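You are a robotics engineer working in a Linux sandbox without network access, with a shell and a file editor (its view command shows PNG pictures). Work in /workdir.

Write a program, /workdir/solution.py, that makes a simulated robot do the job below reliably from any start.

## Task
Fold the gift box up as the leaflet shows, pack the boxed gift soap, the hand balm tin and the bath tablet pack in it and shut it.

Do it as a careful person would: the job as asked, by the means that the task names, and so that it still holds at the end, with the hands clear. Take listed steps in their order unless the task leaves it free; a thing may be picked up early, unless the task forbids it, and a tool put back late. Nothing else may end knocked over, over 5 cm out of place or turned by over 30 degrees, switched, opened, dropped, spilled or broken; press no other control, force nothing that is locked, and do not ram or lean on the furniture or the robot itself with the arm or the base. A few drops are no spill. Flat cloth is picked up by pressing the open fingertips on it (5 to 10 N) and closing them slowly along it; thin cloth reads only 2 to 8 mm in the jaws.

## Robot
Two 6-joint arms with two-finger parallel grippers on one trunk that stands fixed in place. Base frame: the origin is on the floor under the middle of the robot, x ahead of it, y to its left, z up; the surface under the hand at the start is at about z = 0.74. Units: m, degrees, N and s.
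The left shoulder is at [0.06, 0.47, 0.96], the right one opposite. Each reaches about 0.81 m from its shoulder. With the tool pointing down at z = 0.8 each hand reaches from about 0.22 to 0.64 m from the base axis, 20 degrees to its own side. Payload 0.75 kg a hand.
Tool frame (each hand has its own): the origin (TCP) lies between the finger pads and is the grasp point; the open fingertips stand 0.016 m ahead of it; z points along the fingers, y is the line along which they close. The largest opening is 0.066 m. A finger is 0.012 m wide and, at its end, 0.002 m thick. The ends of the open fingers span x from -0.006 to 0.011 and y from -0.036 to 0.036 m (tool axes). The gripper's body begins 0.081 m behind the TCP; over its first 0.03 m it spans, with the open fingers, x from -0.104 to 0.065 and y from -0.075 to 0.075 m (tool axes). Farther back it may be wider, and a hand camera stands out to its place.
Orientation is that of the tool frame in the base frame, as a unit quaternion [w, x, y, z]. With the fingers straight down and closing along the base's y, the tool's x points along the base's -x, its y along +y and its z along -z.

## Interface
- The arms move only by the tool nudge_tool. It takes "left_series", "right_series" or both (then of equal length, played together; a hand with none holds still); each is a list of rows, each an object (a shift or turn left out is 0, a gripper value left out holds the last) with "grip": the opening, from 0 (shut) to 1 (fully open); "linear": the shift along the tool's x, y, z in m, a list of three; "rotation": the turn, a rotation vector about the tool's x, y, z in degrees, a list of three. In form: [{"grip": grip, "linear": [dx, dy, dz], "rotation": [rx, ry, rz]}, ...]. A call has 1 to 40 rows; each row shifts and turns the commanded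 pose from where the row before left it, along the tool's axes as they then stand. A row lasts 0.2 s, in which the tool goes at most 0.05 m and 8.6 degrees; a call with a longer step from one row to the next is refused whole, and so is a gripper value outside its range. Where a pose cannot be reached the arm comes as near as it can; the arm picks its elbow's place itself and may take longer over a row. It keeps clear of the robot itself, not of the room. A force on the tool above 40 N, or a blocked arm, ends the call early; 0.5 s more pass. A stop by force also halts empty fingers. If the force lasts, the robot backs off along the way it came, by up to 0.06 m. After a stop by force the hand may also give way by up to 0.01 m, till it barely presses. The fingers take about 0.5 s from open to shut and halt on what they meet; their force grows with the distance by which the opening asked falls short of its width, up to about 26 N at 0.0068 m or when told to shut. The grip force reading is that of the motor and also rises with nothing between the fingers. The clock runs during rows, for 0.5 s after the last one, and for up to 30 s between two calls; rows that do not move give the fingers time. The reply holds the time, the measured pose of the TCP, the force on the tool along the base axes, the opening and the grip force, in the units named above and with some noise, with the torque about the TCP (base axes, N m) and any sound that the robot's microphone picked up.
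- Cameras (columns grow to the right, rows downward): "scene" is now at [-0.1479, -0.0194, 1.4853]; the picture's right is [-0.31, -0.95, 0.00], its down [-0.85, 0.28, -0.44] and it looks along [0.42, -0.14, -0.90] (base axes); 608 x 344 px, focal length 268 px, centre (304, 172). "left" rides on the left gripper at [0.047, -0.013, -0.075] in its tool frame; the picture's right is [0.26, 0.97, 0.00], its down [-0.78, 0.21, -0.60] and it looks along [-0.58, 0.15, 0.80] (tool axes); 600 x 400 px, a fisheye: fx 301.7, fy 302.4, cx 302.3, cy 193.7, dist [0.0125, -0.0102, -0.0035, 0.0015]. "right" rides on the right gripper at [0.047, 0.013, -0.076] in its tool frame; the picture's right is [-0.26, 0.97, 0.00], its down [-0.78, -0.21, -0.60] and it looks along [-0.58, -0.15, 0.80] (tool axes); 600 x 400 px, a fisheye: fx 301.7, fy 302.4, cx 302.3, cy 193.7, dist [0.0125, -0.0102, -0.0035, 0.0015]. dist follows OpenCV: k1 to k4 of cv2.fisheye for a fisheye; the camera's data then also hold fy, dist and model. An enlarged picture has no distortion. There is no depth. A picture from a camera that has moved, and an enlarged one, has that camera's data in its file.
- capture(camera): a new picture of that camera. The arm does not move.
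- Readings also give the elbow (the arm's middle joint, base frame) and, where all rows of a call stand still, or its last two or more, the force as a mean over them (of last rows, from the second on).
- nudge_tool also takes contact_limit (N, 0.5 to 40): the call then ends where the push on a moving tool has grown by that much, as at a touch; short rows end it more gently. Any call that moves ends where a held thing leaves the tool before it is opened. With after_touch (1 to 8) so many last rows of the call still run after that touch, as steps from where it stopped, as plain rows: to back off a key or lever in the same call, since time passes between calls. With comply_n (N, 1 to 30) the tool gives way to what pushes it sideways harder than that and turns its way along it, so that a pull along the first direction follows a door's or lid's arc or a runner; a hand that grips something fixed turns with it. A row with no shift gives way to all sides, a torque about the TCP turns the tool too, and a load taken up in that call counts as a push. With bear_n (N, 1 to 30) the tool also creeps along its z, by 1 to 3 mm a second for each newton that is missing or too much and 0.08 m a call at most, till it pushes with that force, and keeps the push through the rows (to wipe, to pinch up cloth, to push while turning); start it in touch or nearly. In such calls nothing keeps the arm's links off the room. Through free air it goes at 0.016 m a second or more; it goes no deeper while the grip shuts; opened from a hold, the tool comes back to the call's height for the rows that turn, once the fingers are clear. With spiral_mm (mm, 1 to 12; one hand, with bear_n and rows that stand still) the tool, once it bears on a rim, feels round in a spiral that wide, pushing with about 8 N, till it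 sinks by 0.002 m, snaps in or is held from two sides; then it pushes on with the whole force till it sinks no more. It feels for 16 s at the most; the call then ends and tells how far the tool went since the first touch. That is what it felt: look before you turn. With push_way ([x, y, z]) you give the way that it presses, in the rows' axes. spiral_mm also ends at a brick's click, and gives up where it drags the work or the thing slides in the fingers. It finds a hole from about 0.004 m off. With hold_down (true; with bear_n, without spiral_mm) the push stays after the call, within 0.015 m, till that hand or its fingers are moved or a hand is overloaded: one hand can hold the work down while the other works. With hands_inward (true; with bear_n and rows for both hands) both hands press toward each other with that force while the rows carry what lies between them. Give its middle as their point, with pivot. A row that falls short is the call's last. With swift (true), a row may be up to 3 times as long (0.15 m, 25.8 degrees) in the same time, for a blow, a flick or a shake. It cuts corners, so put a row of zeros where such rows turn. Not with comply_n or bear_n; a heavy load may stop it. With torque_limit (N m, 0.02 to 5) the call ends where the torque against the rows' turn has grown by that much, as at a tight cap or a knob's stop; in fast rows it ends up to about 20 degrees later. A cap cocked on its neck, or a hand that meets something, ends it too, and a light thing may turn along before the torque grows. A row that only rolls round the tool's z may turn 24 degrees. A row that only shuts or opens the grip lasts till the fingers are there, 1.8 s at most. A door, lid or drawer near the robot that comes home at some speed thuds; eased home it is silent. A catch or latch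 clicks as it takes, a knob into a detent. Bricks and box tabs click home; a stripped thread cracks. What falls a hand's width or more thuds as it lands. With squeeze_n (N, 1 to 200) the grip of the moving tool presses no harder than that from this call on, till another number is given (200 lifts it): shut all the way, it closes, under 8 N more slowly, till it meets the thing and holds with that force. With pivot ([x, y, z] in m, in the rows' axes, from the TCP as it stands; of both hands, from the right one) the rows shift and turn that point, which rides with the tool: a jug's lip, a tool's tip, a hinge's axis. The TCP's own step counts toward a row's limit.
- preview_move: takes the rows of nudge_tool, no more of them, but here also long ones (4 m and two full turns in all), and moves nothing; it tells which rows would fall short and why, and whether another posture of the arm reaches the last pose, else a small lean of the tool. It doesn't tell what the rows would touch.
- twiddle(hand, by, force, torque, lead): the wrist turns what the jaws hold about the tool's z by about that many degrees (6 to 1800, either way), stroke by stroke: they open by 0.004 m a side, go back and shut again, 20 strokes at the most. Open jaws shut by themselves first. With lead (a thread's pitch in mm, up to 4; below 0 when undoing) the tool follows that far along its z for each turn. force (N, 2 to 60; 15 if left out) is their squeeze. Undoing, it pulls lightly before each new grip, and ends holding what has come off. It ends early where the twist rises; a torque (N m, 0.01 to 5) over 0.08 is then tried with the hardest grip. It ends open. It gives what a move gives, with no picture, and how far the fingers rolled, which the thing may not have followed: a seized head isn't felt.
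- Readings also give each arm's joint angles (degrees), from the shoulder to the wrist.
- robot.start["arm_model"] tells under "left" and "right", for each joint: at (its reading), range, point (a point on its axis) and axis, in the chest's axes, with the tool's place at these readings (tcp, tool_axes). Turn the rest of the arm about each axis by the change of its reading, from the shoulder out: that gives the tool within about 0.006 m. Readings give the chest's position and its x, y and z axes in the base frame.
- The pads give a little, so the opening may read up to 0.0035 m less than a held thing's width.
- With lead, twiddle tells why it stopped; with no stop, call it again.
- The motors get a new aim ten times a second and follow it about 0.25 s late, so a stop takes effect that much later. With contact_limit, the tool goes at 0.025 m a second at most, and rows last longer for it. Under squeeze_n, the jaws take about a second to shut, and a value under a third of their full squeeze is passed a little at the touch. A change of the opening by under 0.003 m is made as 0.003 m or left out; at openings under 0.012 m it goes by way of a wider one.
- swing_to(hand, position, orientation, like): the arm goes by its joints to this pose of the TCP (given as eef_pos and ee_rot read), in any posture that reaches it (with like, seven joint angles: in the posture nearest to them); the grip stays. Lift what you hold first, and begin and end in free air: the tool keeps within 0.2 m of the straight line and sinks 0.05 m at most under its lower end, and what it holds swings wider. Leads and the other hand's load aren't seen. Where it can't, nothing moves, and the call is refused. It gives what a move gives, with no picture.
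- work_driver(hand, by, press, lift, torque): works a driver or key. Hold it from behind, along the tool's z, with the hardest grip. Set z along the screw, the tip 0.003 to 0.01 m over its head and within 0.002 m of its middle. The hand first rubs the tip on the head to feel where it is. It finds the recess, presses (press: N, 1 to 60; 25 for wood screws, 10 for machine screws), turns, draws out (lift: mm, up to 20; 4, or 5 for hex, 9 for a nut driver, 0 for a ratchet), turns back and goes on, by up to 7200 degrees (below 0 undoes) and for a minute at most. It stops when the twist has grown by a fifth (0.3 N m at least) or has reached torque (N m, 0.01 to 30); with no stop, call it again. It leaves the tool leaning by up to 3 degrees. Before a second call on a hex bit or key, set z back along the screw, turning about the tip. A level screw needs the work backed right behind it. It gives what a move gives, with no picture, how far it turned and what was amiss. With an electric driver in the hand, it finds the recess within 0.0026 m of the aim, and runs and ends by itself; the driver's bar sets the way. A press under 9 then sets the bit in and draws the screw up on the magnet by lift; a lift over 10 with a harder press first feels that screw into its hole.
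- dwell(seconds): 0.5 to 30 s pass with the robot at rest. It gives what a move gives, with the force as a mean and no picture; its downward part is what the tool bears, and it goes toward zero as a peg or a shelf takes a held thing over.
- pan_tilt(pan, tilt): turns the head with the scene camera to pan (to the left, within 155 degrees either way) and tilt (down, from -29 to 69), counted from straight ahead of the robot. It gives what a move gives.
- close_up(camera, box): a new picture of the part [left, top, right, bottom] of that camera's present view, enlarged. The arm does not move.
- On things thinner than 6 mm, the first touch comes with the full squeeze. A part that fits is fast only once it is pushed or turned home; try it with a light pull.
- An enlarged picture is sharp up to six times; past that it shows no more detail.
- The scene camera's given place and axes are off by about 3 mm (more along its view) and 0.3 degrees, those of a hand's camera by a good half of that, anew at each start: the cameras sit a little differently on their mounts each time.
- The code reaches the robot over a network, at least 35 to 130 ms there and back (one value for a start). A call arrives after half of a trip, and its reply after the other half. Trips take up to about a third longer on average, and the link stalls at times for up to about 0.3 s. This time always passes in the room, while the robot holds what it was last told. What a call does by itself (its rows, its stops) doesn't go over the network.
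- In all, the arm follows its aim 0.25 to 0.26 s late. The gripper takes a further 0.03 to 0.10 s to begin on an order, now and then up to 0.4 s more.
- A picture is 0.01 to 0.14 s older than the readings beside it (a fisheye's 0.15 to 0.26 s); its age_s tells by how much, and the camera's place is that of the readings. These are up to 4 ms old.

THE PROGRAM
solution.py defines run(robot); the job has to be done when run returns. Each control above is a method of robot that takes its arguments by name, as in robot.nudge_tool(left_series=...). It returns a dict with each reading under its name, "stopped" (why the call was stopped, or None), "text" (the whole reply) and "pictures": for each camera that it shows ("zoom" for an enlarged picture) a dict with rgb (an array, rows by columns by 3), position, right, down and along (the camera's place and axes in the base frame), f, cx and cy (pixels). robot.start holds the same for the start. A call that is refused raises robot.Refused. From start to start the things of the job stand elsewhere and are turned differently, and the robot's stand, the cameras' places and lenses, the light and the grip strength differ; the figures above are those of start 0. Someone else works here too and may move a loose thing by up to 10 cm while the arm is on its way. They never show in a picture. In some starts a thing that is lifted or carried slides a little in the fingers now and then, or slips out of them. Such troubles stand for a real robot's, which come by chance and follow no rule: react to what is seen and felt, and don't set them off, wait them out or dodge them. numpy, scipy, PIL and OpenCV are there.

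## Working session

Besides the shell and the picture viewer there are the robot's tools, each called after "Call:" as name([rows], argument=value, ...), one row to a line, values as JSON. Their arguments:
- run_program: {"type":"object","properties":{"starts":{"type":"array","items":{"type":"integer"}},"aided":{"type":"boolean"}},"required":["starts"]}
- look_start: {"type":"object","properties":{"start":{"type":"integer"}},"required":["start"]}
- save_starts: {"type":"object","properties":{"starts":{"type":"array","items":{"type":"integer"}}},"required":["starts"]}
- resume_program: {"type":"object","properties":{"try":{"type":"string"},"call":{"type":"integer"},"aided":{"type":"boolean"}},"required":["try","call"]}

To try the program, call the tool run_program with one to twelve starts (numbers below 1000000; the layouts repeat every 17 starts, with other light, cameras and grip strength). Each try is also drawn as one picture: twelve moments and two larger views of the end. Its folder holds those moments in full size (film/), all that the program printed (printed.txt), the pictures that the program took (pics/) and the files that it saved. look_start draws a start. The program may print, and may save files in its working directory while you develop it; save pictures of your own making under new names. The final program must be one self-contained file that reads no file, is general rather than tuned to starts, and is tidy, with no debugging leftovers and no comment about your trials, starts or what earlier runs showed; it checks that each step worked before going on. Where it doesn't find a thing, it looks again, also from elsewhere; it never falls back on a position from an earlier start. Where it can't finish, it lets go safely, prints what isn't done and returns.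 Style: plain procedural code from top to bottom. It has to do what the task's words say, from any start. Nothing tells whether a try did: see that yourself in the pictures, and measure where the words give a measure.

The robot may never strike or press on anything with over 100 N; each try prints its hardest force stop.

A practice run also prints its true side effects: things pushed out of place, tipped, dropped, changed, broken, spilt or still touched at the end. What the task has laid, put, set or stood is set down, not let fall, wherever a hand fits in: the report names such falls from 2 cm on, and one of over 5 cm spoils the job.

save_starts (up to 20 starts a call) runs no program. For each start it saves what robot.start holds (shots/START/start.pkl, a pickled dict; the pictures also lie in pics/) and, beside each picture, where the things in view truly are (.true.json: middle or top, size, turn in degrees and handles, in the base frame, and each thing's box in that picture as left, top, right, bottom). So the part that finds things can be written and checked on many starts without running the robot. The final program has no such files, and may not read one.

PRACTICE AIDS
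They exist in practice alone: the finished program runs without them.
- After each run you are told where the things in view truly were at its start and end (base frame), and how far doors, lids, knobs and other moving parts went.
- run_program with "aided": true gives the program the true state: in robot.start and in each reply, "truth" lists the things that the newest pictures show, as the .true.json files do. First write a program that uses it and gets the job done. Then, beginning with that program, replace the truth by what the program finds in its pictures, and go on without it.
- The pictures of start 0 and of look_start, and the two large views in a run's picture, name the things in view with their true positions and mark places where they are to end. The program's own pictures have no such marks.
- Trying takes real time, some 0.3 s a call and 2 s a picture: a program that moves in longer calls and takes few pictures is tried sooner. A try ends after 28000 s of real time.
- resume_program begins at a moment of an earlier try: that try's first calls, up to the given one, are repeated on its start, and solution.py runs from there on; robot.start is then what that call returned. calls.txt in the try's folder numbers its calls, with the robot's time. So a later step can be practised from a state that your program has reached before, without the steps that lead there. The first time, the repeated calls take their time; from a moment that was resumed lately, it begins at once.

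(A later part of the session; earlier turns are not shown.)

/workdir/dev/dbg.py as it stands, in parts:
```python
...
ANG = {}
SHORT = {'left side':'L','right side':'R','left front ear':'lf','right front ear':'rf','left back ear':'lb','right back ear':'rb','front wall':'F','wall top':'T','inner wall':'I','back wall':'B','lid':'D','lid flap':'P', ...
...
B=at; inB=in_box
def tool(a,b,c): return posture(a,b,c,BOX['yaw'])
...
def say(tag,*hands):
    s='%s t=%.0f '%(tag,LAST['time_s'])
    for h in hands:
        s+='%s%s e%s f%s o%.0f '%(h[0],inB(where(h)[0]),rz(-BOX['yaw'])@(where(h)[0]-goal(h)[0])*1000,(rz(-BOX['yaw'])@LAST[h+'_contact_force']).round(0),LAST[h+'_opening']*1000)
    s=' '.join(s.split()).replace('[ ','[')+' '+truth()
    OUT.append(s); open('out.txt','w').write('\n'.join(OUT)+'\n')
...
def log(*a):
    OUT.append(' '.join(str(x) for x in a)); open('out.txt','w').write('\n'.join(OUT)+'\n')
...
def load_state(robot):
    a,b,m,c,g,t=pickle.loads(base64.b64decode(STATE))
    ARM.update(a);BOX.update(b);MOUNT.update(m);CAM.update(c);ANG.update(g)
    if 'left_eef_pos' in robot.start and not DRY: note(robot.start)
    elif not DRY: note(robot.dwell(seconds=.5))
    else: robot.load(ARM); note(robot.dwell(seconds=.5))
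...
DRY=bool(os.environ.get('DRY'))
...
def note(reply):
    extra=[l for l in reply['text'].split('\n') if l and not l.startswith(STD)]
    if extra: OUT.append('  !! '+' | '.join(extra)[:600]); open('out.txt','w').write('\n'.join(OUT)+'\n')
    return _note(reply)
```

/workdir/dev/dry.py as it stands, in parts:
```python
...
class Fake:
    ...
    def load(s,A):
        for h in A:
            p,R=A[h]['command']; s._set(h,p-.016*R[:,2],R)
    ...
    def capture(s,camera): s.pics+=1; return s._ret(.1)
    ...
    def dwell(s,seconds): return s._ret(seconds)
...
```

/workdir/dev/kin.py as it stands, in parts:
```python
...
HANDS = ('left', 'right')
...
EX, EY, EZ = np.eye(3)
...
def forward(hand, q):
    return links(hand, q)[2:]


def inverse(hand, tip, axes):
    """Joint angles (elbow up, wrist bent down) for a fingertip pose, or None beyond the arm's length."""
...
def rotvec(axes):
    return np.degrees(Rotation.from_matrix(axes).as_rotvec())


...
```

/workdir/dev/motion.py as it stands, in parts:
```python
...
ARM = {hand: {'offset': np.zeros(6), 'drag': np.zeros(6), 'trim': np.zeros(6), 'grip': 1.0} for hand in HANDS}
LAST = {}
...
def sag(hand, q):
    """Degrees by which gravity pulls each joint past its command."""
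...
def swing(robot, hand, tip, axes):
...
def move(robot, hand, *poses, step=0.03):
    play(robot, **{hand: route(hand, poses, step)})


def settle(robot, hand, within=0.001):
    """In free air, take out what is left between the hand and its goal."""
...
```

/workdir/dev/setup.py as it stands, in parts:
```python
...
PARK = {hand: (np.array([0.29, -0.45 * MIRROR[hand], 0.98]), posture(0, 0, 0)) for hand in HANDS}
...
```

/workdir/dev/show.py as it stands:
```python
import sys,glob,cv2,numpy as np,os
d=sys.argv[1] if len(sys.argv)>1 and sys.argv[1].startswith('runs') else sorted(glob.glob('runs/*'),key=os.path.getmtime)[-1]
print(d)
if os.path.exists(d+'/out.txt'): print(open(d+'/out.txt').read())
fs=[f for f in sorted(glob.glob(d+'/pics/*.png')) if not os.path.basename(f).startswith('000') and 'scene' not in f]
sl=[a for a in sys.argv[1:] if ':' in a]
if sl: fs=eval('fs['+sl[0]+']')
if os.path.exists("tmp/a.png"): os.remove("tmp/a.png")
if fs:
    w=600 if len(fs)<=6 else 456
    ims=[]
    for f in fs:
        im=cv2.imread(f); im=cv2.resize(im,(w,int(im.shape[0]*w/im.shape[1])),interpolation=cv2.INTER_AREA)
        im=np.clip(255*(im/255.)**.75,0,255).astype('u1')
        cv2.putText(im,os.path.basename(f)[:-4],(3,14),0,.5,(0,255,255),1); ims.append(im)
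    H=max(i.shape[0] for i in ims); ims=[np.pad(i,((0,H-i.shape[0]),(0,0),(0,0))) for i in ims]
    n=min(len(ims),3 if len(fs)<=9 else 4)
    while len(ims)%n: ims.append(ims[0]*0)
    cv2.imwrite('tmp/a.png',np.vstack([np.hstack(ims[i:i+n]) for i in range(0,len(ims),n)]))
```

View /workdir/start0/pics/000_scene.png

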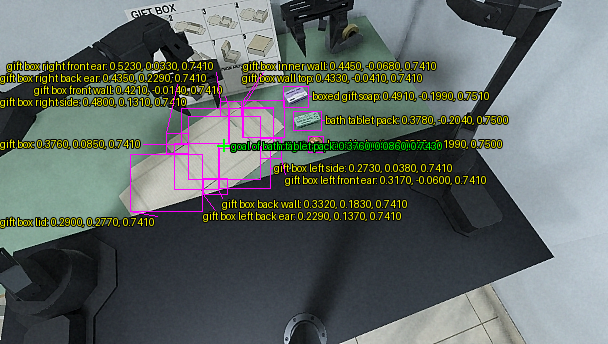

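```bash
cd /workdir && ls tmp runs/014_start9 runs/014_start9/pics && cat runs/014_start9/out.txt; cat runs/014_start9/printed.txt | head -30; cat shots/9/pics/*scene.true.json | head -c 3000
```

```text
runs/014_start9:
calls.txt
film
film.png
out.txt
pics
printed.txt
solution.py

runs/014_start9/pics:
046_left.json
046_left.png
051_left.json
051_left.png
055_left.json
055_left.png
058_left.json
058_left.png
063_left.json
063_left.png
067_left.json
067_left.png

tmp:
a.png
cal.pkl
cal.py
cal2.py
fr.py
fr2.py
geo.py
m1.png
m2.png
mont.py
out.txt
rect.png
rect.py
t.py
top.py
hold t=41 r[-1.8 -35. 4.9] e[-1.8 5. 6.9] f[-5. -7. 8.] o0 box=[0.377, 0.082, 0.742] 3.0 0
above t=42 l[-114.6 50.1 11.7] e[-0.6 0.1 -0.3] f[2. 0. 3.] o66 box=[0.377, 0.082, 0.741] 3.0 0
down t=44 l[-114.8 50. 5.4] e[-0.8 -0. 4.4] f[-6. 12. 19.] o65 
x-141 z-1 t=45 l[-110.1 46. 5.3] e[-2.1 -4. 4.3] f[-7. 7. 10.] o65 box=[0.379, 0.081, 0.741] 4.0 0
x-138 z-1 t=45 l[-108.1 45.2 5.8] e[-3.1 -4.8 4.8] f[-7. 6. 9.] o65 
x-135 z-1 t=46 l[-105.8 44.6 5.1] e[-3.8 -5.4 4.1] f[-7. 5. 8.] o65 box=[0.38, 0.081, 0.741] 4.0 0
x-134 z3 t=47 l[-100.1 49.1 6.2] e[0.9 -0.9 1.2] f[-1. 2. -5.] o66 box=[0.38, 0.082, 0.741] 4.0 0
x-133 z7 t=48 l[-98.7 49.1 9.7] e[1.3 -0.9 0.7] f[-1. -0. -4.] o66 
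x-131 z12 t=49 l[-96.6 49.1 14.3] e[1.4 -0.9 0.3] f[-0. 0. -5.] o66 
x-126 z17 t=50 l[-91.6 48.9 19.9] e[1.4 -1.1 0.9] f[-1. -1. -4.] o66 
x-120 z22 t=51 l[-86.5 49.3 24.4] e[0.5 -0.7 0.4] f[-0. 0. -5.] o66 
x-110 z30 t=53 l[-76.4 48.2 31.8] e[0.6 -1.8 -0.2] f[-1. 0. -5.] o66 
x-95 z38 t=54 l[-61.2 48.2 39.9] e[0.8 -1.8 -0.1] f[-0. 0. -6.] o66 
x-85 z40 t=56 l[-51.5 48.4 42.7] e[0.5 -1.6 0.7] f[-4. 5. 2.] o66 
back t=58 l[-101.6 49.5 47. ] e[0.4 -0.5 0. ] f[4. -5. -4.] o66 
wait t=61 
{"time_s": 0.0, "things": [{"name": "gift box", "centre": [0.376, 0.08, 0.741], "size": [0.173, 0.163, 0.003], "yaw": 3.0, "tilt": 0, "foot_top_z": [0.74, 0.743], "box": [195, 191, 249, 246]}, {"name": "boxed gift soap", "centre": [0.308, -0.243, 0.751], "size": [0.075, 0.048, 0.022], "yaw": 0.0, "tilt": 0, "foot_top_z": [0.74, 0.762], "box": [297, 190, 317, 211]}, {"name": "gift box inside", "top": [0.376, 0.082, 0.743], "size": [0.146, 0.126], "yaw": 3.0}, {"name": "hand balm tin", "centre": [0.596, -0.162, 0.75], "size": [0.048, 0.048, 0.02], "yaw": -147.0, "tilt": 0, "foot_top_z": [0.74, 0.76], "box": [259, 152, 271, 163]}, {"name": "bath tablet pack", "centre": [0.437, -0.194, 0.75], "size": [0.085, 0.036, 0.02], "yaw": 147.0, "tilt": 0, "foot_top_z": [0.74, 0.76], "box": [277, 171, 290, 190]}, {"name": "gift box inner wall", "centre": [0.386, -0.087, 0.741], "handles": [[0.387, -0.105, 0.741]], "moves": "turns", "axis": [-1.0, -0.06, 0.0], "pivot": [0.385, -0.061, 0.741], "now": -0.0, "shut_open": [90.0, 0.0], "box": [250, 183, 277, 218]}, {"name": "gift box left side", "centre": [0.263, 0.073, 0.741], "moves": "turns", "axis": [-0.06, 1.0, 0.0], "pivot": [0.29, 0.075, 0.741], "now": -0.0, "shut_open": [90.0, 0.0], "box": [205, 226, 254, 259]}, {"name": "gift box left front ear", "centre":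 [0.27, -0.034, 0.741], "handles": [[0.282, -0.056, 0.741]], "moves": "turns", "axis": [-1.0, -0.06, 0.0], "pivot": [0.267, -0.005, 0.741], "now": -0.0, "shut_open": [90.0, 0.0], "box": [249, 220, 268, 238]}, {"name": "gift box wall top", "centre": [0.384, -0.058, 0.741], "moves": "turns", "axis": [-1.0, -0.06, 0.0], "pivot": [0.384, -0.054, 0.741], "now": -0.0, "shut_open": [90.0, 0.0], "box": [249, 187, 265, 219]}, {"name": "gift box left back ear", "centre": [0.257, 0.181, 0.741], "handles": [[0.266, 0.204, 0.741]], "moves": "turns", "axis": [1.0, 0.06, 0.0], "pivot": [0.258, 0.151, 0.741], "now": 0.0, "shut_open": [90.0, 0.0], "box": [187, 246, 208, 264]}, {"name": "gift box front wall", "centre": [0.383, -0.028, 0.741], "moves": "turns", "axis": [-1.0, -0.06, 0.0], "pivot": [0.381, -0.001, 0.741], "now": -0.0, "shut_open": [90.0, 0.0], "box": [236, 186, 263, 226]}, {"name": "gift box back wall", "centre": [0.37, 0.188, 0.741], "moves": "turns", "axis": [1.0, 0.06, 0.0], "pivot": [0.372, 0.162, 0.741], "now": -0.0, "shut_open": [90.0, 0.0], "box": [180, 207, 204, 253]}, {"name": "gift box right front ear", "centre": [0.495, -0.021, 0.741], "handles": [[0.492, -0.044, 0.741]], "moves": "turns", "axis": [-1.0, -0.06, 0.0], "pivot": [0.494, 0.009, 0.741], "now": -0.0, "shut_open": [90.0, 0.0], "box": [232, 179, 249, 191]}, {"name": "gift box right side", "centre": [0.489, 0.087, 0.741], "moves": "turns", "axis": [0.06, -1.0, 0.0], "pivot": [0.463, 0.085, 0.741], "now": -0.0, "shut_open": [90.0, 0.0], "box": [193, 183, 235, 206]}, {"name": "gift box left lid wing", "centre": [0.262, 0.288, 0.741], "handles": [[0.244, 0.3, 0.741]], "moves": "turns", "axis":
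```

View /workdir/runs/014_start9/film.png

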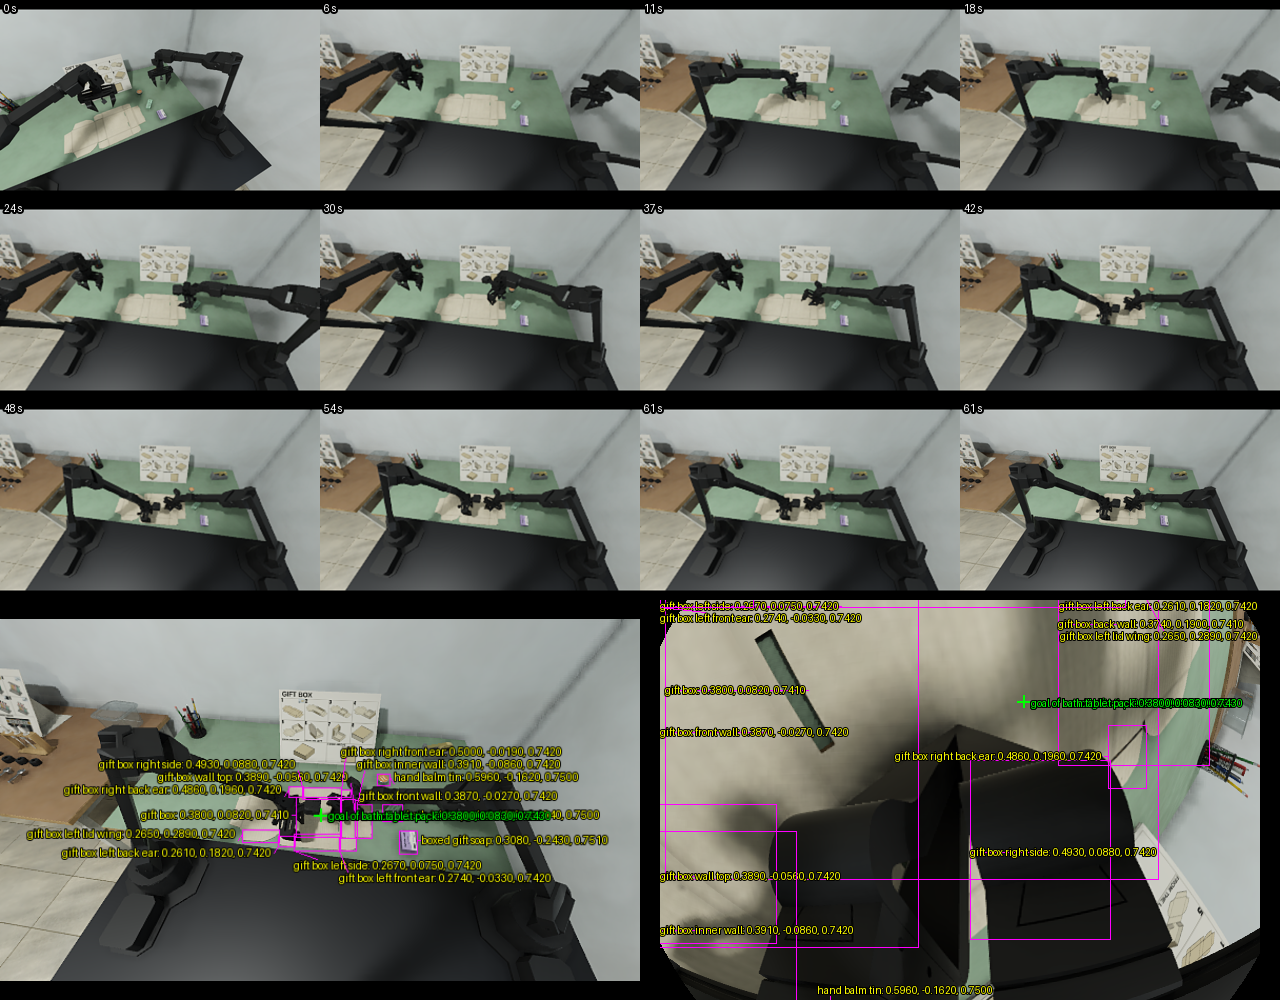

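```bash
cd /workdir && python3 dev/show.py runs/014_start9 >/dev/null; python3 -c "
import json
d=json.load(open([f for f in __import__('glob').glob('shots/9/pics/*scene.true.json')][0]))
for t in d['things']:
    print(t['name'], t.get('handles'), t.get('pivot'))
"
```

```text
gift box None None
boxed gift soap None None
gift box inside None None
hand balm tin None None
bath tablet pack None None
gift box inner wall [[0.387, -0.105, 0.741]] [0.385, -0.061, 0.741]
gift box left side None [0.29, 0.075, 0.741]
gift box left front ear [[0.282, -0.056, 0.741]] [0.267, -0.005, 0.741]
gift box wall top None [0.384, -0.054, 0.741]
gift box left back ear [[0.266, 0.204, 0.741]] [0.258, 0.151, 0.741]
gift box front wall None [0.381, -0.001, 0.741]
gift box back wall None [0.372, 0.162, 0.741]
gift box right front ear [[0.492, -0.044, 0.741]] [0.494, 0.009, 0.741]
gift box right side None [0.463, 0.085, 0.741]
gift box left lid wing [[0.244, 0.3, 0.741]] [0.282, 0.286, 0.741]
gift box right back ear [[0.477, 0.216, 0.741]] [0.485, 0.165, 0.741]
```

```bash
cd /workdir && cat > dev/e3.py <<'E'
def run(robot):
    load_state(robot)
    Rr=tool(-10,-35,0); Rl=tool(8,15,-90)
    swing(robot,'right',B(0,-40,80),Rr)
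    swing(robot,'left',B(110,50,80),Rl)
    move(robot,'right',(B(0,-40,12),Rr,0))
    move(robot,'right',(B(0,-40,-5),Rr),step=.005); say('hold','right')
    def pad(x,z,R): 
        y=R[:,1]*np.sign(R[:,1]@EX); return (B(x,50,z)-y*.033,R)
    move(robot,'left',pad(147,10,Rl)); settle(robot,'left'); say('above','left')
    move(robot,'left',pad(147,0,Rl),step=.004); say('down','left'); robot.capture(camera='left')
    for x,z in [(141,0),(138,0),(135,0),(134,4),(133,8),(131,13),(126,18),(120,23),(110,31),(95,39),(85,40)]:
        move(robot,'left',pad(x,z,Rl),step=.004); say('x%d z%d'%(x,z),'left')
        if z in (4,13,23,40): robot.capture(camera='left')
    move(robot,'left',pad(135,45,Rl),step=.01); say('back','left')
    note(robot.dwell(seconds=3)); say('wait')
    robot.capture(camera='left')
E
./mk e3 013_start9 cal
```

```text
resume 013_start9 call ['31'] 35.0
dry ok: calls 26 pictures 6 time 26
```

Call:
resume_program(try="013_start9", call=31, aided=true)

```text
start 9: the program ran to its end; ended at 64 s after 28 calls; force stops 0; side effects: gift is still touched; picture: runs/015_start9/film.png
truly, at the start (base frame, m): gift box middle [0.376, 0.08, 0.741], turned 3.0 degrees; boxed gift soap middle [0.308, -0.243, 0.751], turned 0.0 degrees; gift box inside top [0.376, 0.082, 0.743], turned 3.0 degrees; hand balm tin middle [0.596, -0.162, 0.75], turned -147.0 degrees; bath tablet pack middle [0.437, -0.194, 0.75], turned 147.0 degrees; gift box inner wall middle [0.386, -0.087, 0.741], turned to -0.0 degrees (shut 90.0, open 0.0); gift box left side middle [0.263, 0.073, 0.741], turned to -0.0 degrees (shut 90.0, open 0.0); gift box left front ear middle [0.27, -0.034, 0.741], turned to -0.0 degrees (shut 90.0, open 0.0);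 gift box wall top middle [0.384, -0.058, 0.741], turned to -0.0 degrees (shut 90.0, open 0.0); gift box left back ear middle [0.257, 0.181, 0.741], turned to 0.0 degrees (shut 90.0, open 0.0); gift box front wall middle [0.383, -0.028, 0.741], turned to -0.0 degrees (shut 90.0, open 0.0); gift box back wall middle [0.37, 0.188, 0.741], turned to -0.0 degrees (shut 90.0, open 0.0); gift box right front ear middle [0.495, -0.021, 0.741], turned to -0.0 degrees (shut 90.0, open 0.0); gift box right side middle [0.489, 0.087, 0.741], turned to -0.0 degrees (shut 90.0, open 0.0); gift box left lid wing middle [0.262, 0.288, 0.741], turned to 0.0 degrees (shut 90.0, open 0.0); gift box right back ear middle [0.483, 0.194, 0.741], turned to 0.0 degrees (shut 90.0, open 0.0)
truly, at the end (base frame, m): gift box middle [0.377, 0.085, 0.741], turned 5.0 degrees; boxed gift soap middle [0.308, -0.243, 0.751], turned 0.0 degrees; gift box inside top [0.376, 0.086, 0.743], turned 5.0 degrees; hand balm tin middle [0.596, -0.162, 0.75], turned -147.0 degrees; bath tablet pack middle [0.437, -0.194, 0.75], turned 147.0 degrees; gift box front wall middle [0.386, -0.023, 0.742], turned to 0.0 degrees (shut 90.0, open 0.0); gift box right side middle [0.489, 0.095, 0.742], turned to 0.9 degrees (shut 90.0, open 0.0); gift box right back ear middle [0.479, 0.202, 0.742], turned to 0.0 degrees (shut 90.0, open 0.0); gift box wall top middle [0.389, -0.053, 0.742], turned to -0.0 degrees (shut 90.0, open 0.0); gift box left side middle [0.264, 0.074, 0.742], turned to 0.0 degrees (shut 90.0, open 0.0); gift box inner wall middle [0.392, -0.082, 0.742], turned to -0.0 degrees (shut 90.0, open 0.0); gift box left front ear middle [0.274, -0.033, 0.742], turned to 0.0 degrees (shut 90.0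, open 0.0); gift box right front ear middle [0.499, -0.012, 0.742], turned to 0.0 degrees (shut 90.0, open 0.0); gift box back wall middle [0.367, 0.192, 0.741], turned to 0.0 degrees (shut 90.0, open 0.0); gift box right lid wing middle [0.459, 0.308, 0.742], turned to 0.0 degrees (shut 90.0, open 0.0); gift box left back ear middle [0.254, 0.181, 0.742], turned to 0.0 degrees (shut 90.0, open 0.0)
truly, parts that move: gift box inner wall turns from 90 (shut) to 0 (open) degrees: -0 at the start, -0 to -0 on the way, -0 at the end; gift box left side turns from 90 (shut) to 0 (open) degrees: -0 at the start, -0 to -0 on the way, 0 at the end; gift box left front ear turns from 90 (shut) to 0 (open) degrees: -0 at the start, -0 to -0 on the way, 0 at the end; gift box wall top turns from 90 (shut) to 0 (open) degrees: -0 at the start, -0 to -0 on the way, -0 at the end; gift box left back ear turns from 90 (shut) to 0 (open) degrees: 0 at the start, 0 to 0 on the way, 0 at the end; gift box front wall turns from 90 (shut) to 0 (open) degrees: -0 at the start, -0 to -0 on the way, 0 at the end; gift box back wall turns from 90 (shut) to 0 (open) degrees: -0 at the start, -0 to -0 on the way, 0 at the end; gift box right front ear turns from 90 (shut) to 0 (open) degrees: -0 at the start, -0 to -0 on the way, 0 at the end
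```

```bash
cd /workdir && python3 dev/show.py
```

```text
runs/015_start9
hold t=42 r[0.5 -33.9 4.9] e[0.5 6.1 9.9] f[-6. -7. 10.] o0 box=[0.379, 0.083, 0.741] 4.0 0
above t=45 l[114.9 48.2 14.6] e[0.6 -1.8 -0. ] f[-0. -0. 2.] o66 
down t=46 l[115. 48.3 5. ] e[0.7 -1.7 0.4] f[-0. 0. 3.] o66 
x141 z0 t=48 l[111.6 49.7 5. ] e[3.3 -0.3 0.4] f[10. -6. -3.] o66 
x138 z0 t=48 l[108.7 50.6 5.2] e[3.4 0.6 0.6] f[11. -6. -4.] o66 
x135 z0 t=49 l[108.3 51.4 4.8] e[6. 1.4 0.2] f[8. -3. -2.] o66 
x134 z4 t=50 l[106.3 53.6 6.1] e[5. 3.6 -2.4] f[12. -4. -6.] o66 box=[0.377, 0.084, 0.741] 5.0 0 R=1
x133 z8 t=51 l[105.3 54.6 8.7] e[5. 4.6 -3.9] f[11. -5. -6.] o66 R=4
x131 z13 t=52 l[96.8 49. 13.8] e[-1.5 -1. -3.8] f[9. -5. -4.] o66 box=[0.376, 0.085, 0.741] 5.0 0 R=1
x126 z18 t=53 l[94.2 50.2 18.9] e[0.9 0.2 -3.7] f[9. -6. -4.] o66 
x120 z23 t=54 l[87.7 50.2 24.7] e[0.4 0.2 -2.9] f[8. -5. -4.] o66 
x110 z31 t=56 l[77.9 50. 32.8] e[0.5 -0. -2.8] f[8. -6. -4.] o66 
x95 z39 t=57 l[63.1 49.8 41. ] e[0.8 -0.2 -2.6] f[8. -5. -3.] o66 
x85 z40 t=59 l[53.4 50. 42.5] e[1.1 0. -2.1] f[7. -5. -4.] o66 
back t=60 l[104.1 50. 50.1] e[1.7 -0. 0.5] f[-9. 5. 0.] o66 box=[0.377, 0.085, 0.741] 5.0 0
wait t=64 
```

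View /workdir/tmp/a.png

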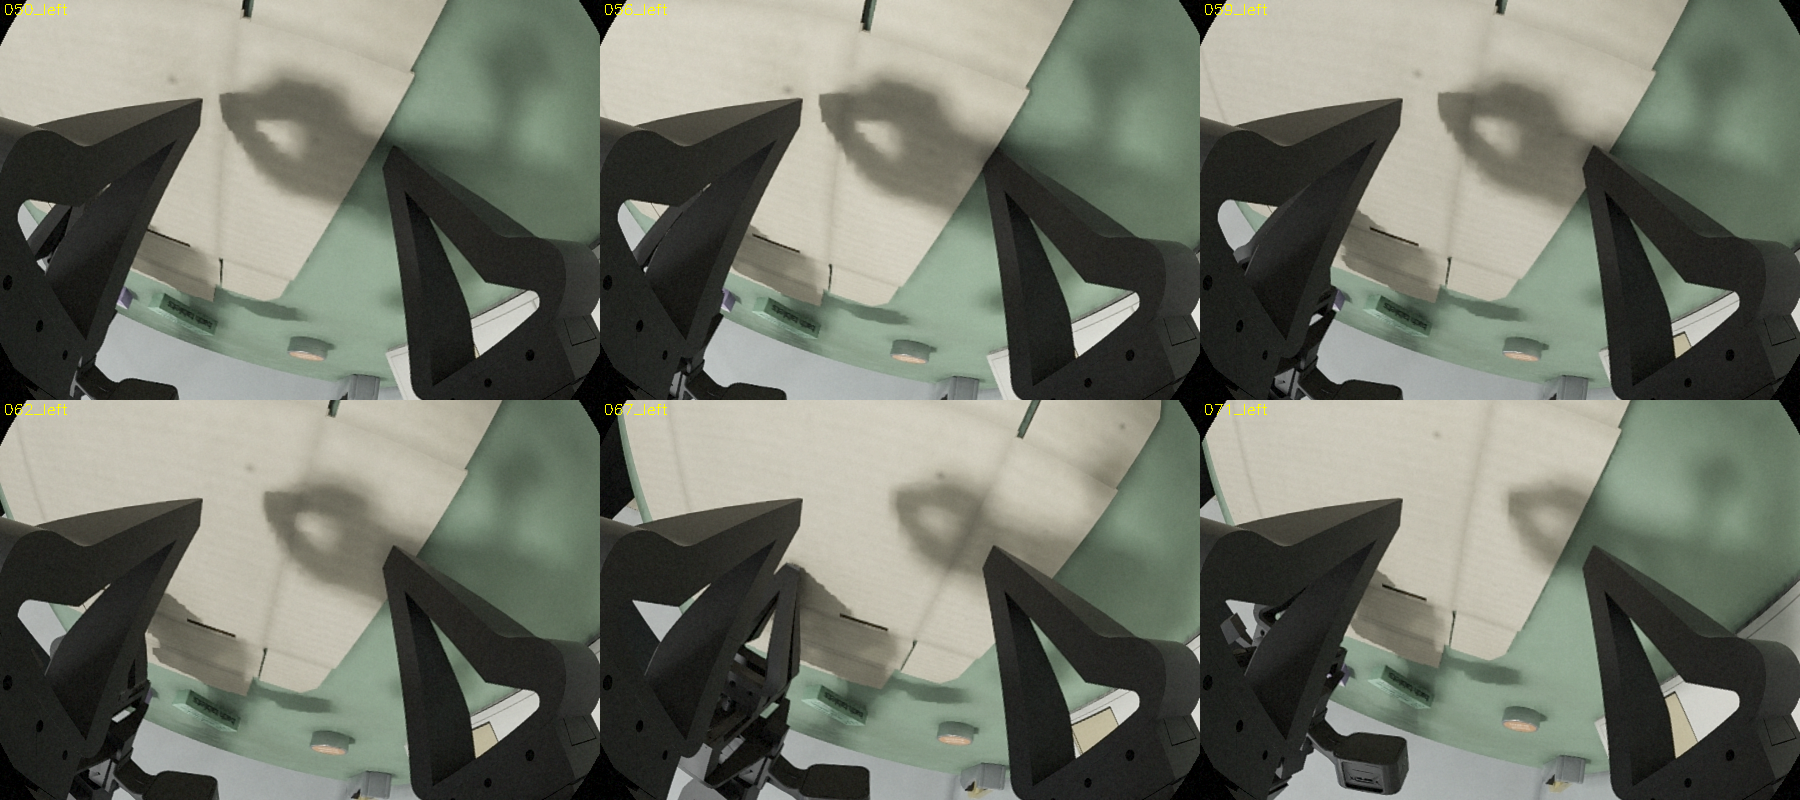

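```bash
cd /workdir && cat >> dev/dbg.py <<'E'
def ang(k):
    for t in LAST.get('truth',[]):
        if SHORT.get(t['name'][9:])==k: return t['now']
    return ANG.get({v:n for n,v in SHORT.items()}[k],0)
def true_box():
    for t in LAST.get('truth',[]):
        if t['name']=='gift box': return np.array([t['centre'][0],t['centre'][1],t['yaw']])
E
cat > dev/e3.py <<'E'
def run(robot):
    load_state(robot)
    Rr=tool(-5,-20,-90); 
    swing(robot,'right',B(0,-60,80),Rr)
    swing(robot,'left',B(110,50,80),tool(8,5,90))
    move(robot,'right',(B(0,-60,12),Rr,1))
    move(robot,'right',(B(0,-60,-5),Rr),step=.005); say('hold','right')
    robot.capture(camera='scene')
    Y=55
    for lx,ly,deep,pre,step in [(8,3,-3,4,.004),(8,3,-3,4,.012),(20,3,-3,4,.006),(20,3,-3,8,.006),(30,3,-3,5,.006)]:
        Rl=tool(lx,ly,90)
        def pad(x,z,R=Rl): 
            y=R[:,1]*np.sign(R[:,1]@EX); return (B(x,Y,z)-y*.033,R)
        move(robot,'left',pad(147,20)); settle(robot,'left')
        move(robot,'left',pad(147,deep),step=.004); say('V%s down'%[lx,ly,deep,pre,step],'left')
        move(robot,'left',pad(139.3-pre,deep),step=.003); say('in','left')
        r=53-pre
        arc=lambda a,r=r: pad(86.5+r*np.cos(np.radians(a)),r*np.sin(np.radians(a)))
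        move(robot,'left',arc(5),arc(10),arc(15),arc(20),step=step); say('20','left')
        if DRY or ang('R')>8:
            robot.capture(camera='left')
            for a in (30,45,60,90):
                move(robot,'left',arc(a,45),step=.006); say('%d'%a,'left')
            move(robot,'left',pad(150,45),step=.01); say('back','left')
            note(robot.dwell(seconds=3)); say('wait')
            robot.capture(camera='left')
            if not DRY: break
E
./mk e3 013_start9 cal
```

```text
resume 013_start9 call ['31'] 35.0
    q = joints_for(hand, step[0], step[1])
  File "solution.py", line 149, in joints_for
    raise Trouble('the %s hand cannot reach %s' % (hand, np.round(tip, 3)))
<run_path>.Trouble: the left hand cannot reach [0.5 0.1 0.8]
```

```bash
cd /workdir && sed -i 's/for lx,ly,deep,pre,step in .*/for lx,ly,deep,pre,step in [(8,3,-3,4,.004),(8,3,-3,4,.012),(15,5,-3,4,.006),(15,5,-3,8,.006),(4,3,-5,8,.006)]:/; s/Y=55/Y=65/' dev/e3.py && ./mk e3 013_start9 cal
```

```text
resume 013_start9 call ['31'] 35.0
dry ok: calls 67 pictures 11 time 85
```

Call:
resume_program(try="013_start9", call=31, aided=true)

```text
start 9: the program ran to its end; ended at 82 s after 37 calls; force stops 0; side effects: gift is still touched; picture: runs/016_start9/film.png
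truly, at the start (base frame, m): gift box middle [0.376, 0.08, 0.741], turned 3.0 degrees; boxed gift soap middle [0.308, -0.243, 0.751], turned 0.0 degrees; gift box inside top [0.376, 0.082, 0.743], turned 3.0 degrees; hand balm tin middle [0.596, -0.162, 0.75], turned -147.0 degrees; bath tablet pack middle [0.437, -0.194, 0.75], turned 147.0 degrees; gift box inner wall middle [0.386, -0.087, 0.741], turned to -0.0 degrees (shut 90.0, open 0.0); gift box left side middle [0.263, 0.073, 0.741], turned to -0.0 degrees (shut 90.0, open 0.0); gift box left front ear middle [0.27, -0.034, 0.741], turned to -0.0 degrees (shut 90.0, open 0.0); gift box wall top middle [0.384, -0.058, 0.741], turned to -0.0 degrees (shut 90.0, open 0.0); gift box left back ear middle [0.257, 0.181, 0.741], turned to 0.0 degrees (shut 90.0, open 0.0); gift box front wall middle [0.383, -0.028, 0.741], turned to -0.0 degrees (shut 90.0, open 0.0); gift box back wall middle [0.37, 0.188, 0.741], turned to -0.0 degrees (shut 90.0, open 0.0); gift box right front ear middle [0.495, -0.021, 0.741], turned to -0.0 degrees (shut 90.0, open 0.0); gift box right side middle [0.489, 0.087, 0.741], turned to -0.0 degrees (shut 90.0, open 0.0); gift box left lid wing middle [0.262, 0.288, 0.741], turned to 0.0 degrees (shut 90.0, open 0.0); gift box right back ear middle [0.483, 0.194, 0.741], turned to 0.0 degrees (shut 90.0, open 0.0)
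truly, at the end (base frame, m): gift box middle [0.373, 0.091, 0.741], turned 9.0 degrees; boxed gift soap middle [0.308, -0.243, 0.751], turned 0.0 degrees; gift box inside top [0.373, 0.093, 0.743], turned 9.0 degrees; hand balm tin middle [0.596, -0.162, 0.75], turned -147.0 degrees; bath tablet pack middle [0.437, -0.194, 0.75], turned 147.0 degrees; gift box front wall middle [0.389, -0.016, 0.742], turned to 0.0 degrees (shut 90.0, open 0.0); gift box right side middle [0.485, 0.108, 0.742], turned to 1.1 degrees (shut 90.0, open 0.0); gift box right back ear middle [0.469, 0.214, 0.742], turned to 0.0 degrees (shut 90.0, open 0.0); gift box wall top middle [0.393, -0.046, 0.742], turned to -0.0 degrees (shut 90.0, open 0.0); gift box inner wall middle [0.398, -0.075, 0.742], turned to -0.0 degrees (shut 90.0, open 0.0); gift box left front ear middle [0.277, -0.032, 0.742], turned to 0.0 degrees (shut 90.0, open 0.0); gift box right front ear middle [0.501, 0.001, 0.742], turned to 0.0 degrees (shut 90.0, open 0.0); gift box back wall middle [0.357, 0.198, 0.741], turned to 0.0 degrees (shut 90.0, open 0.0); gift box left side middle [0.261, 0.074, 0.742], turned to 0.0 degrees (shut 90.0, open 0.0); gift box right lid wing middle [0.442, 0.318, 0.742], turned to 0.0 degrees (shut 90.0, open 0.0); gift box lid middle [0.341, 0.3, 0.741], turned to -0.0 degrees (shut 90.0, open 0.0)
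truly, parts that move: gift box inner wall turns from 90 (shut) to 0 (open) degrees: -0 at the start, -0 to -0 on the way, -0 at the end; gift box left side turns from 90 (shut) to 0 (open) degrees: -0 at the start, -0 to -0 on the way, 0 at the end; gift box left front ear turns from 90 (shut) to 0 (open) degrees: -0 at the start, -0 to -0 on the way, 0 at the end; gift box wall top turns from 90 (shut) to 0 (open) degrees: -0 at the start, -0 to -0 on the way, -0 at the end; gift box left back ear turns from 90 (shut) to 0 (open) degrees: 0 at the start, 0 to 0 on the way, 0 at the end; gift box front wall turns from 90 (shut) to 0 (open) degrees: -0 at the start, -0 to -0 on the way, 0 at the end; gift box back wall turns from 90 (shut) to 0 (open) degrees: -0 at the start, -0 to -0 on the way, 0 at the end; gift box right front ear turns from 90 (shut) to 0 (open) degrees: -0 at the start, -0 to -0 on the way, 0 at the end
```

```bash
cd /workdir && python3 dev/show.py
```

```text
runs/016_start9
hold t=42 r[0.9 -54.8 7. ] e[0.9 5.2 12. ] f[-6. -8. 12.] o66 box=[0.38, 0.085, 0.741] 4.0 0
V[8, 3, -3, 4, 0.004] down t=48 l[115.3 63.1 4.6] e[1. -1.9 3. ] f[2. -0. 3.] o66 
in t=49 l[108.2 66.3 2.8] e[5.6 1.3 1.2] f[12. -6. -4.] o66 box=[0.379, 0.086, 0.741] 4.0 0
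20 t=51 l[99.7 64. 18.7] e[-0.1 -1. -2.6] f[9. -6. -4.] o66 box=[0.378, 0.088, 0.741] 5.0 0
V[8, 3, -3, 4, 0.012] down t=55 l[115.4 65.3 2.7] e[1.1 0.3 1.1] f[-4. 4. 4.] o66 
in t=57 l[108.8 65.9 2.9] e[6.2 0.9 1.3] f[11. -7. -2.] o66 
20 t=58 l[97.7 64.4 17.6] e[-2.2 -0.6 -3.7] f[9. -6. -4.] o66 box=[0.377, 0.088, 0.741] 6.0 0 R=1
V[15, 5, -3, 4, 0.006] down t=63 l[114.9 66.4 7.4] e[-0.2 1.4 1.8] f[-3. 3. 7.] o66 
in t=65 l[109.2 67.3 7.2] e[5.8 2.3 1.7] f[12. -7. 0.] o66 
20 t=66 l[98.8 65.1 20.1] e[-1.9 0.1 -5.2] f[10. -7. -4.] o66 box=[0.376, 0.089, 0.741] 7.0 0
V[15, 5, -3, 8, 0.006] down t=71 l[115.8 65. 7. ] e[0.6 -0. 1.4] f[-3. 1. 2.] o66 
in t=73 l[104.1 67.6 6.9] e[4.6 2.6 1.4] f[12. -6. -2.] o66 
20 t=75 l[96.6 65.2 21.9] e[-0.3 0.2 -2. ] f[11. -7. -4.] o66 box=[0.374, 0.09, 0.741] 8.0 0
V[4, 3, -5, 8, 0.006] down t=79 l[114.5 65.4 0.4] e[0.5 0.4 3.1] f[-7. 6. 5.] o66 
in t=81 l[103.5 66.6 0.3] e[5.2 1.6 3. ] f[9. -7. -2.] o66 
20 t=82 l[95.2 65.1 16. ] e[-0.7 0.1 -1.7] f[9. -5. -5.] o66 box=[0.373, 0.091, 0.741] 9.0 0
```

```bash
cd /workdir && cat >> dev/dbg.py <<'E'
DATA=[]
_note2=note
def note(reply):
    _note2(reply)
    for h in HANDS:
        if 'command' in ARM[h]:
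            DATA.append((h,inverse(h,*ARM[h]['command']),ARM[h]['q'],reply[h+'_contact_force'],reply[h+'_ft_torque']))
    return reply
def dump(): pickle.dump(DATA,open('data.pkl','wb'))
E
cat > dev/e4.py <<'E'
def run(robot):
    load_state(robot)
    rng=np.random.default_rng(0)
    for h,p,R in (('right',(0,-300,0),tool(0,-10,0)),('left',(130,260,0),tool(0,10,60))):
        p=np.array(p,float); p[0]+=60 if h=='right' else 40
        swing(robot,h,B(*(p+[0,0,60])),R)
        move(robot,h,(B(*(p+[0,0,10])),R,0))
        for d in [(0,0,3),(0,0,0),(0,0,-3),(0,0,-6),(0,0,-10),(0,0,-15),(0,0,-20),(6,0,-20),(12,0,-20),(0,0,-20),(-12,0,-20),(0,0,-20),(0,6,-20),(0,12,-20),(0,0,-20),(0,-12,-20),(0,0,-20),(0,0,-10),(0,0,-5),(0,0,0),(0,0,10)]:
            try: move(robot,h,(B(*(p+d)),R),step=.005)
            except Trouble as e: log(e); break
            say(str(d),h)
        swing(robot,h,*PARK[h])
    dump()
E
./mk e4 013_start9 cal
```

```text
resume 013_start9 call ['31'] 35.0
dry ok: calls 49 pictures 0 time 52
```

```bash
cd /workdir && sed -i "s/('right',(0,-300,0)/('right',(-60,-40,0)/" dev/e4.py && ./mk e4 013_start9 cal
```

```text
resume 013_start9 call ['31'] 35.0
dry ok: calls 49 pictures 0 time 52
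```

Call:
resume_program(try="013_start9", call=31, aided=true)

```text
start 9: the program ran to its end; ended at 74 s after 35 calls; force stops 1, the hardest at 40 N; side effects: none; picture: runs/017_start9/film.png
truly, at the start (base frame, m): gift box middle [0.376, 0.08, 0.741], turned 3.0 degrees; boxed gift soap middle [0.308, -0.243, 0.751], turned 0.0 degrees; gift box inside top [0.376, 0.082, 0.743], turned 3.0 degrees; hand balm tin middle [0.596, -0.162, 0.75], turned -147.0 degrees; bath tablet pack middle [0.437, -0.194, 0.75], turned 147.0 degrees; gift box inner wall middle [0.386, -0.087, 0.741], turned to -0.0 degrees (shut 90.0, open 0.0); gift box left side middle [0.263, 0.073, 0.741], turned to -0.0 degrees (shut 90.0, open 0.0); gift box left front ear middle [0.27, -0.034, 0.741], turned to -0.0 degrees (shut 90.0, open 0.0); gift box wall top middle [0.384, -0.058, 0.741], turned to -0.0 degrees (shut 90.0, open 0.0); gift box left back ear middle [0.257, 0.181, 0.741], turned to 0.0 degrees (shut 90.0, open 0.0); gift box front wall middle [0.383, -0.028, 0.741], turned to -0.0 degrees (shut 90.0, open 0.0); gift box back wall middle [0.37, 0.188, 0.741], turned to -0.0 degrees (shut 90.0, open 0.0); gift box right front ear middle [0.495, -0.021, 0.741], turned to -0.0 degrees (shut 90.0, open 0.0); gift box right side middle [0.489, 0.087, 0.741], turned to -0.0 degrees (shut 90.0, open 0.0); gift box left lid wing middle [0.262, 0.288, 0.741], turned to 0.0 degrees (shut 90.0, open 0.0); gift box right back ear middle [0.483, 0.194, 0.741], turned to 0.0 degrees (shut 90.0, open 0.0)
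truly, at the end (base frame, m): gift box middle [0.381, 0.083, 0.742], turned 2.0 degrees; boxed gift soap middle [0.308, -0.243, 0.751], turned 0.0 degrees; gift box inside top [0.381, 0.084, 0.743], turned 2.0 degrees; hand balm tin middle [0.596, -0.162, 0.75], turned -147.0 degrees; bath tablet pack middle [0.437, -0.194, 0.75], turned 147.0 degrees; gift box lid flap middle [0.37, 0.392, 0.741], turned to 0.0 degrees (shut 90.0, open 0.0); gift box left lid wing middle [0.271, 0.293, 0.742], turned to 0.0 degrees (shut 90.0, open 0.0); gift box lid middle [0.373, 0.294, 0.741], turned to 0.0 degrees (shut 90.0, open 0.0); gift box right lid wing middle [0.476, 0.301, 0.742], turned to 0.0 degrees (shut 90.0, open 0.0); gift box left back ear middle [0.264, 0.186, 0.742], turned to 0.0 degrees (shut 90.0, open 0.0); gift box back wall middle [0.377, 0.191, 0.741], turned to -0.0 degrees (shut 90.0, open 0.0); gift box right back ear middle [0.49, 0.194, 0.742], turned to 0.0 degrees (shut 90.0, open 0.0)
truly, parts that move: gift box inner wall turns from 90 (shut) to 0 (open) degrees: -0 at the start, -0 to -0 on the way, -0 at the end; gift box left side turns from 90 (shut) to 0 (open) degrees: -0 at the start, -0 to -0 on the way, 0 at the end; gift box left front ear turns from 90 (shut) to 0 (open) degrees: -0 at the start, -0 to -0 on the way, 0 at the end; gift box wall top turns from 90 (shut) to 0 (open) degrees: -0 at the start, -0 to -0 on the way, -0 at the end; gift box left back ear turns from 90 (shut) to 0 (open) degrees: 0 at the start, 0 to 0 on the way, 0 at the end; gift box front wall turns from 90 (shut) to 0 (open) degrees: -0 at the start, -0 to -0 on the way, 0 at the end; gift box back wall turns from 90 (shut) to 0 (open) degrees: -0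 at the start, -0 to -0 on the way, -0 at the end; gift box right front ear turns from 90 (shut) to 0 (open) degrees: -0 at the start, -0 to -0 on the way, 0 at the end
```

```bash
cd /workdir && python3 dev/show.py && cat > tmp/kp.py <<'E'
import sys,glob,os,pickle
exec(open('dev/kin.py').read()+open('dev/motion.py').read())
np.set_printoptions(precision=2,suppress=True,linewidth=200)
d=sorted(glob.glob('runs/*'),key=os.path.getmtime)[-1]
D=pickle.load(open(d+'/data.pkl','rb'))
def jac(h,q):
    t,R=forward(h,q); p=t-.016*R[:,2]; J=[]
    for e in np.eye(6):
        t2,R2=forward(h,q+1e-3*e); J.append(np.r_[(t2-.016*R2[:,2]-p)/np.radians(1e-3), rotvec(R2@R.T)/1e-3])
    return np.array(J).T
for hand in HANDS:
    X=[];Y=[]
    for h,c,q,f,t in D:
        if h==hand: X.append(q-c-sag(h,q)); Y.append(jac(h,q).T@np.r_[f,t])
    X=np.array(X);Y=np.array(Y)
    for j in range(6):
        k=np.polyfit(X[:,j],Y[:,j],1); print(hand,j,'Nm/deg',k,'Nm/rad %.0f'%(k[0]*57.3),'range',X[:,j].min().round(2),X[:,j].max().round(2),'res',np.std(Y[:,j]-np.polyval(k,X[:,j])).round(3))
E
python3 tmp/kp.py
```

```text
runs/017_start9
(0, 0, 3) t=39 r[-3.1 -38.7 3.8] e[-3.1 1.3 0.8] f[-2. -2. 2.] o0 box=[0.376, 0.08, 0.742] 3.0 0
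(0, 0, 0) t=40 r[-3.1 -38.7 3.6] e[-3.1 1.3 3.6] f[-6. -7. 6.] o0 box=[0.376, 0.08, 0.741] 3.0 0
(0, 0, -3) t=41 r[-1.5 -36.1 3.1] e[-1.5 3.9 6.1] f[-0. -0. 7.] o0 box=[0.378, 0.082, 0.741] 3.0 0
(0, 0, -6) t=42 r[-1.2 -35.6 3.1] e[-1.2 4.4 9.1] f[-6. -7. 10.] o0 box=[0.378, 0.083, 0.741] 3.0 0
(0, 0, -10) t=43 r[1.3 -31.9 3.4] e[1.3 8.1 13.4] f[2. 2. 12.] o0 box=[0.38, 0.086, 0.742] 3.0 0
(0, 0, -15) t=44 r[2. -31. 3.3] e[2. 9. 18.3] f[-8. -13. 14.] o0 box=[0.38, 0.087, 0.741] 3.0 0
(0, 0, -20) t=44 r[3.1 -29.3 3.2] e[3.1 10.7 23.2] f[-7. -12. 19.] o0 box=[0.381, 0.089, 0.741] 3.0 0
(6, 0, -20) t=46 r[5.2 -27.1 3.2] e[-0.8 12.9 23.2] f[-10. -13. 17.] o0 box=[0.383, 0.091, 0.741] 4.0 0
(12, 0, -20) t=46 r[8. -24.6 3.2] e[-4. 15.4 23.2] f[-11. -12. 18.] o0 box=[0.386, 0.094, 0.741] 4.0 0
(0, 0, -20) t=48 r[6.4 -26.9 3.7] e[6.4 13.1 23.7] f[9. 12. 6.] o0 box=[0.385, 0.092, 0.741] 4.0 0
(-12, 0, -20) t=49 r[2.7 -31.2 3.5] e[14.7 8.8 23.5] f[10. 11. 9.] o0 box=[0.381, 0.087, 0.741] 3.0 0
(0, 0, -20) t=50 r[3.1 -30.4 3.4] e[3.1 9.6 23.4] f[-11. -11. 19.] o0 box=[0.382, 0.088, 0.741] 3.0 0
(0, 6, -20) t=51 r[6.2 -26.2 3.1] e[6.2 7.8 23.1] f[-9. -13. 18.] o0 box=[0.385, 0.092, 0.741] 3.0 0
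(0, 12, -20) t=52 r[8.8 -22.5 3.2] e[8.8 5.5 23.2] f[-8. -14. 18.] o0 box=[0.387, 0.097, 0.741] 3.0 0
(0, 0, -20) t=53 r[6.3 -26.2 3.5] e[6.3 13.8 23.5] f[9. 12. 7.] o0 box=[0.385, 0.093, 0.741] 3.0 0
(0, -12, -20) t=54 r[2.4 -34.9 3.6] e[2.4 17.1 23.6] f[7. 12. 7.] o0 box=[0.382, 0.084, 0.741] 3.0 0
(0, 0, -20) t=56 r[5.7 -31. 3.2] e[5.7 9. 23.2] f[-9. -14. 20.] o0 box=[0.385, 0.088, 0.741] 3.0 0
(0, 0, -10) t=57 r[4.6 -33.3 3.4] e[4.6 6.7 13.4] f[3. 3. 6.] o0 box=[0.384, 0.086, 0.741] 2.0 0
(0, 0, -5) t=58 r[3.1 -35.2 3.6] e[3.1 4.8 8.6] f[9. 12. 1.] o0 box=[0.383, 0.085, 0.741] 2.0 0
(0, 0, 0) t=59 r[1.6 -37.5 3.6] e[1.6 2.5 3.6] f[6. 7. -1.] o0 box=[0.382, 0.083, 0.741] 2.0 0
(0, 0, 10) t=60 r[-1. -41. 4.8] e[-1. -1. -5.2] f[11. 12. -5.] o0 box=[0.381, 0.083, 0.742] 2.0 0
(0, 0, 3) t=66 l[170.4 258.9 1.8] e[0.4 -1.1 -1.2] f[1. -0. 3.] o0 
(0, 0, 0) t=67 l[170.4 258.9 -0.3] e[0.4 -1.1 -0.3] f[1. -1. 3.] o0 
(0, 0, -3) t=68 l[169.7 258.9 -2. ] e[-0.3 -1.1 1. ] f[-4. 2. 6.] o0 
(0, 0, -6) t=69 l[170.1 258.7 -2.1] e[0.1 -1.3 3.9] f[-5. 2. 11.] o0 
(0, 0, -10) t=69 l[170.2 258.7 -2.2] e[0.2 -1.3 7.8] f[-11. 4. 16.] o0 
(0, 0, -15) t=70 l[170.5 258.8 -2.6] e[0.5 -1.2 12.4] f[-15. 5. 24.] o0 
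(0, 0, -20) t=71 l[170.6 258.8 -2.7] e[0.6 -1.2 17.3] f[-21. 7. 29.] o0 
  !! stops so far: 1, the hardest at 40 N | stopped in row 2 (left hand): the force on the tool passed its limit at 40 N (the readings are from after the stop); the commanded pose is now the measured one
stopped in row 2 (left hand): the force on the tool passed its limit at 40 N (the readings are from after the stop); the commanded pose is now the measured one
  !! stops so far: 1, the hardest at 40 N

left 0 Nm/deg [0.88 0.04] Nm/rad 50 range -0.33 0.37 res 0.173
left 1 Nm/deg [ 1.87 -0.49] Nm/rad 107 range -3.4 0.29 res 1.392
left 2 Nm/deg [ 1.02 -0.83] Nm/rad 58 range -0.67 1.9 res 0.984
left 3 Nm/deg [0.47 0.03] Nm/rad 27 range -0.19 0.73 res 0.127
left 4 Nm/deg [ 2.36 -0.6 ] Nm/rad 135 range -0.25 2.15 res 0.55
left 5 Nm/deg [0.18 0.01] Nm/rad 10 range -0.62 0.56 res 0.03
right 0 Nm/deg [ 0.94 -0.12] Nm/rad 54 range -1.05 1.27 res 0.326
right 1 Nm/deg [ 2.67 -1.65] Nm/rad 153 range -2.41 1.41 res 1.748
right 2 Nm/deg [4.15 0.98] Nm/rad 238 range -2.13 -0.15 res 1.282
right 3 Nm/deg [0.27 0.2 ] Nm/rad 16 range -0.27 0.67 res 0.222
right 4 Nm/deg [ 4.62 -0.83] Nm/rad 264 range -0.64 0.73 res 1.149
right 5 Nm/deg [0.12 0.01] Nm/rad 7 range -0.59 0.52 res 0.056
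```

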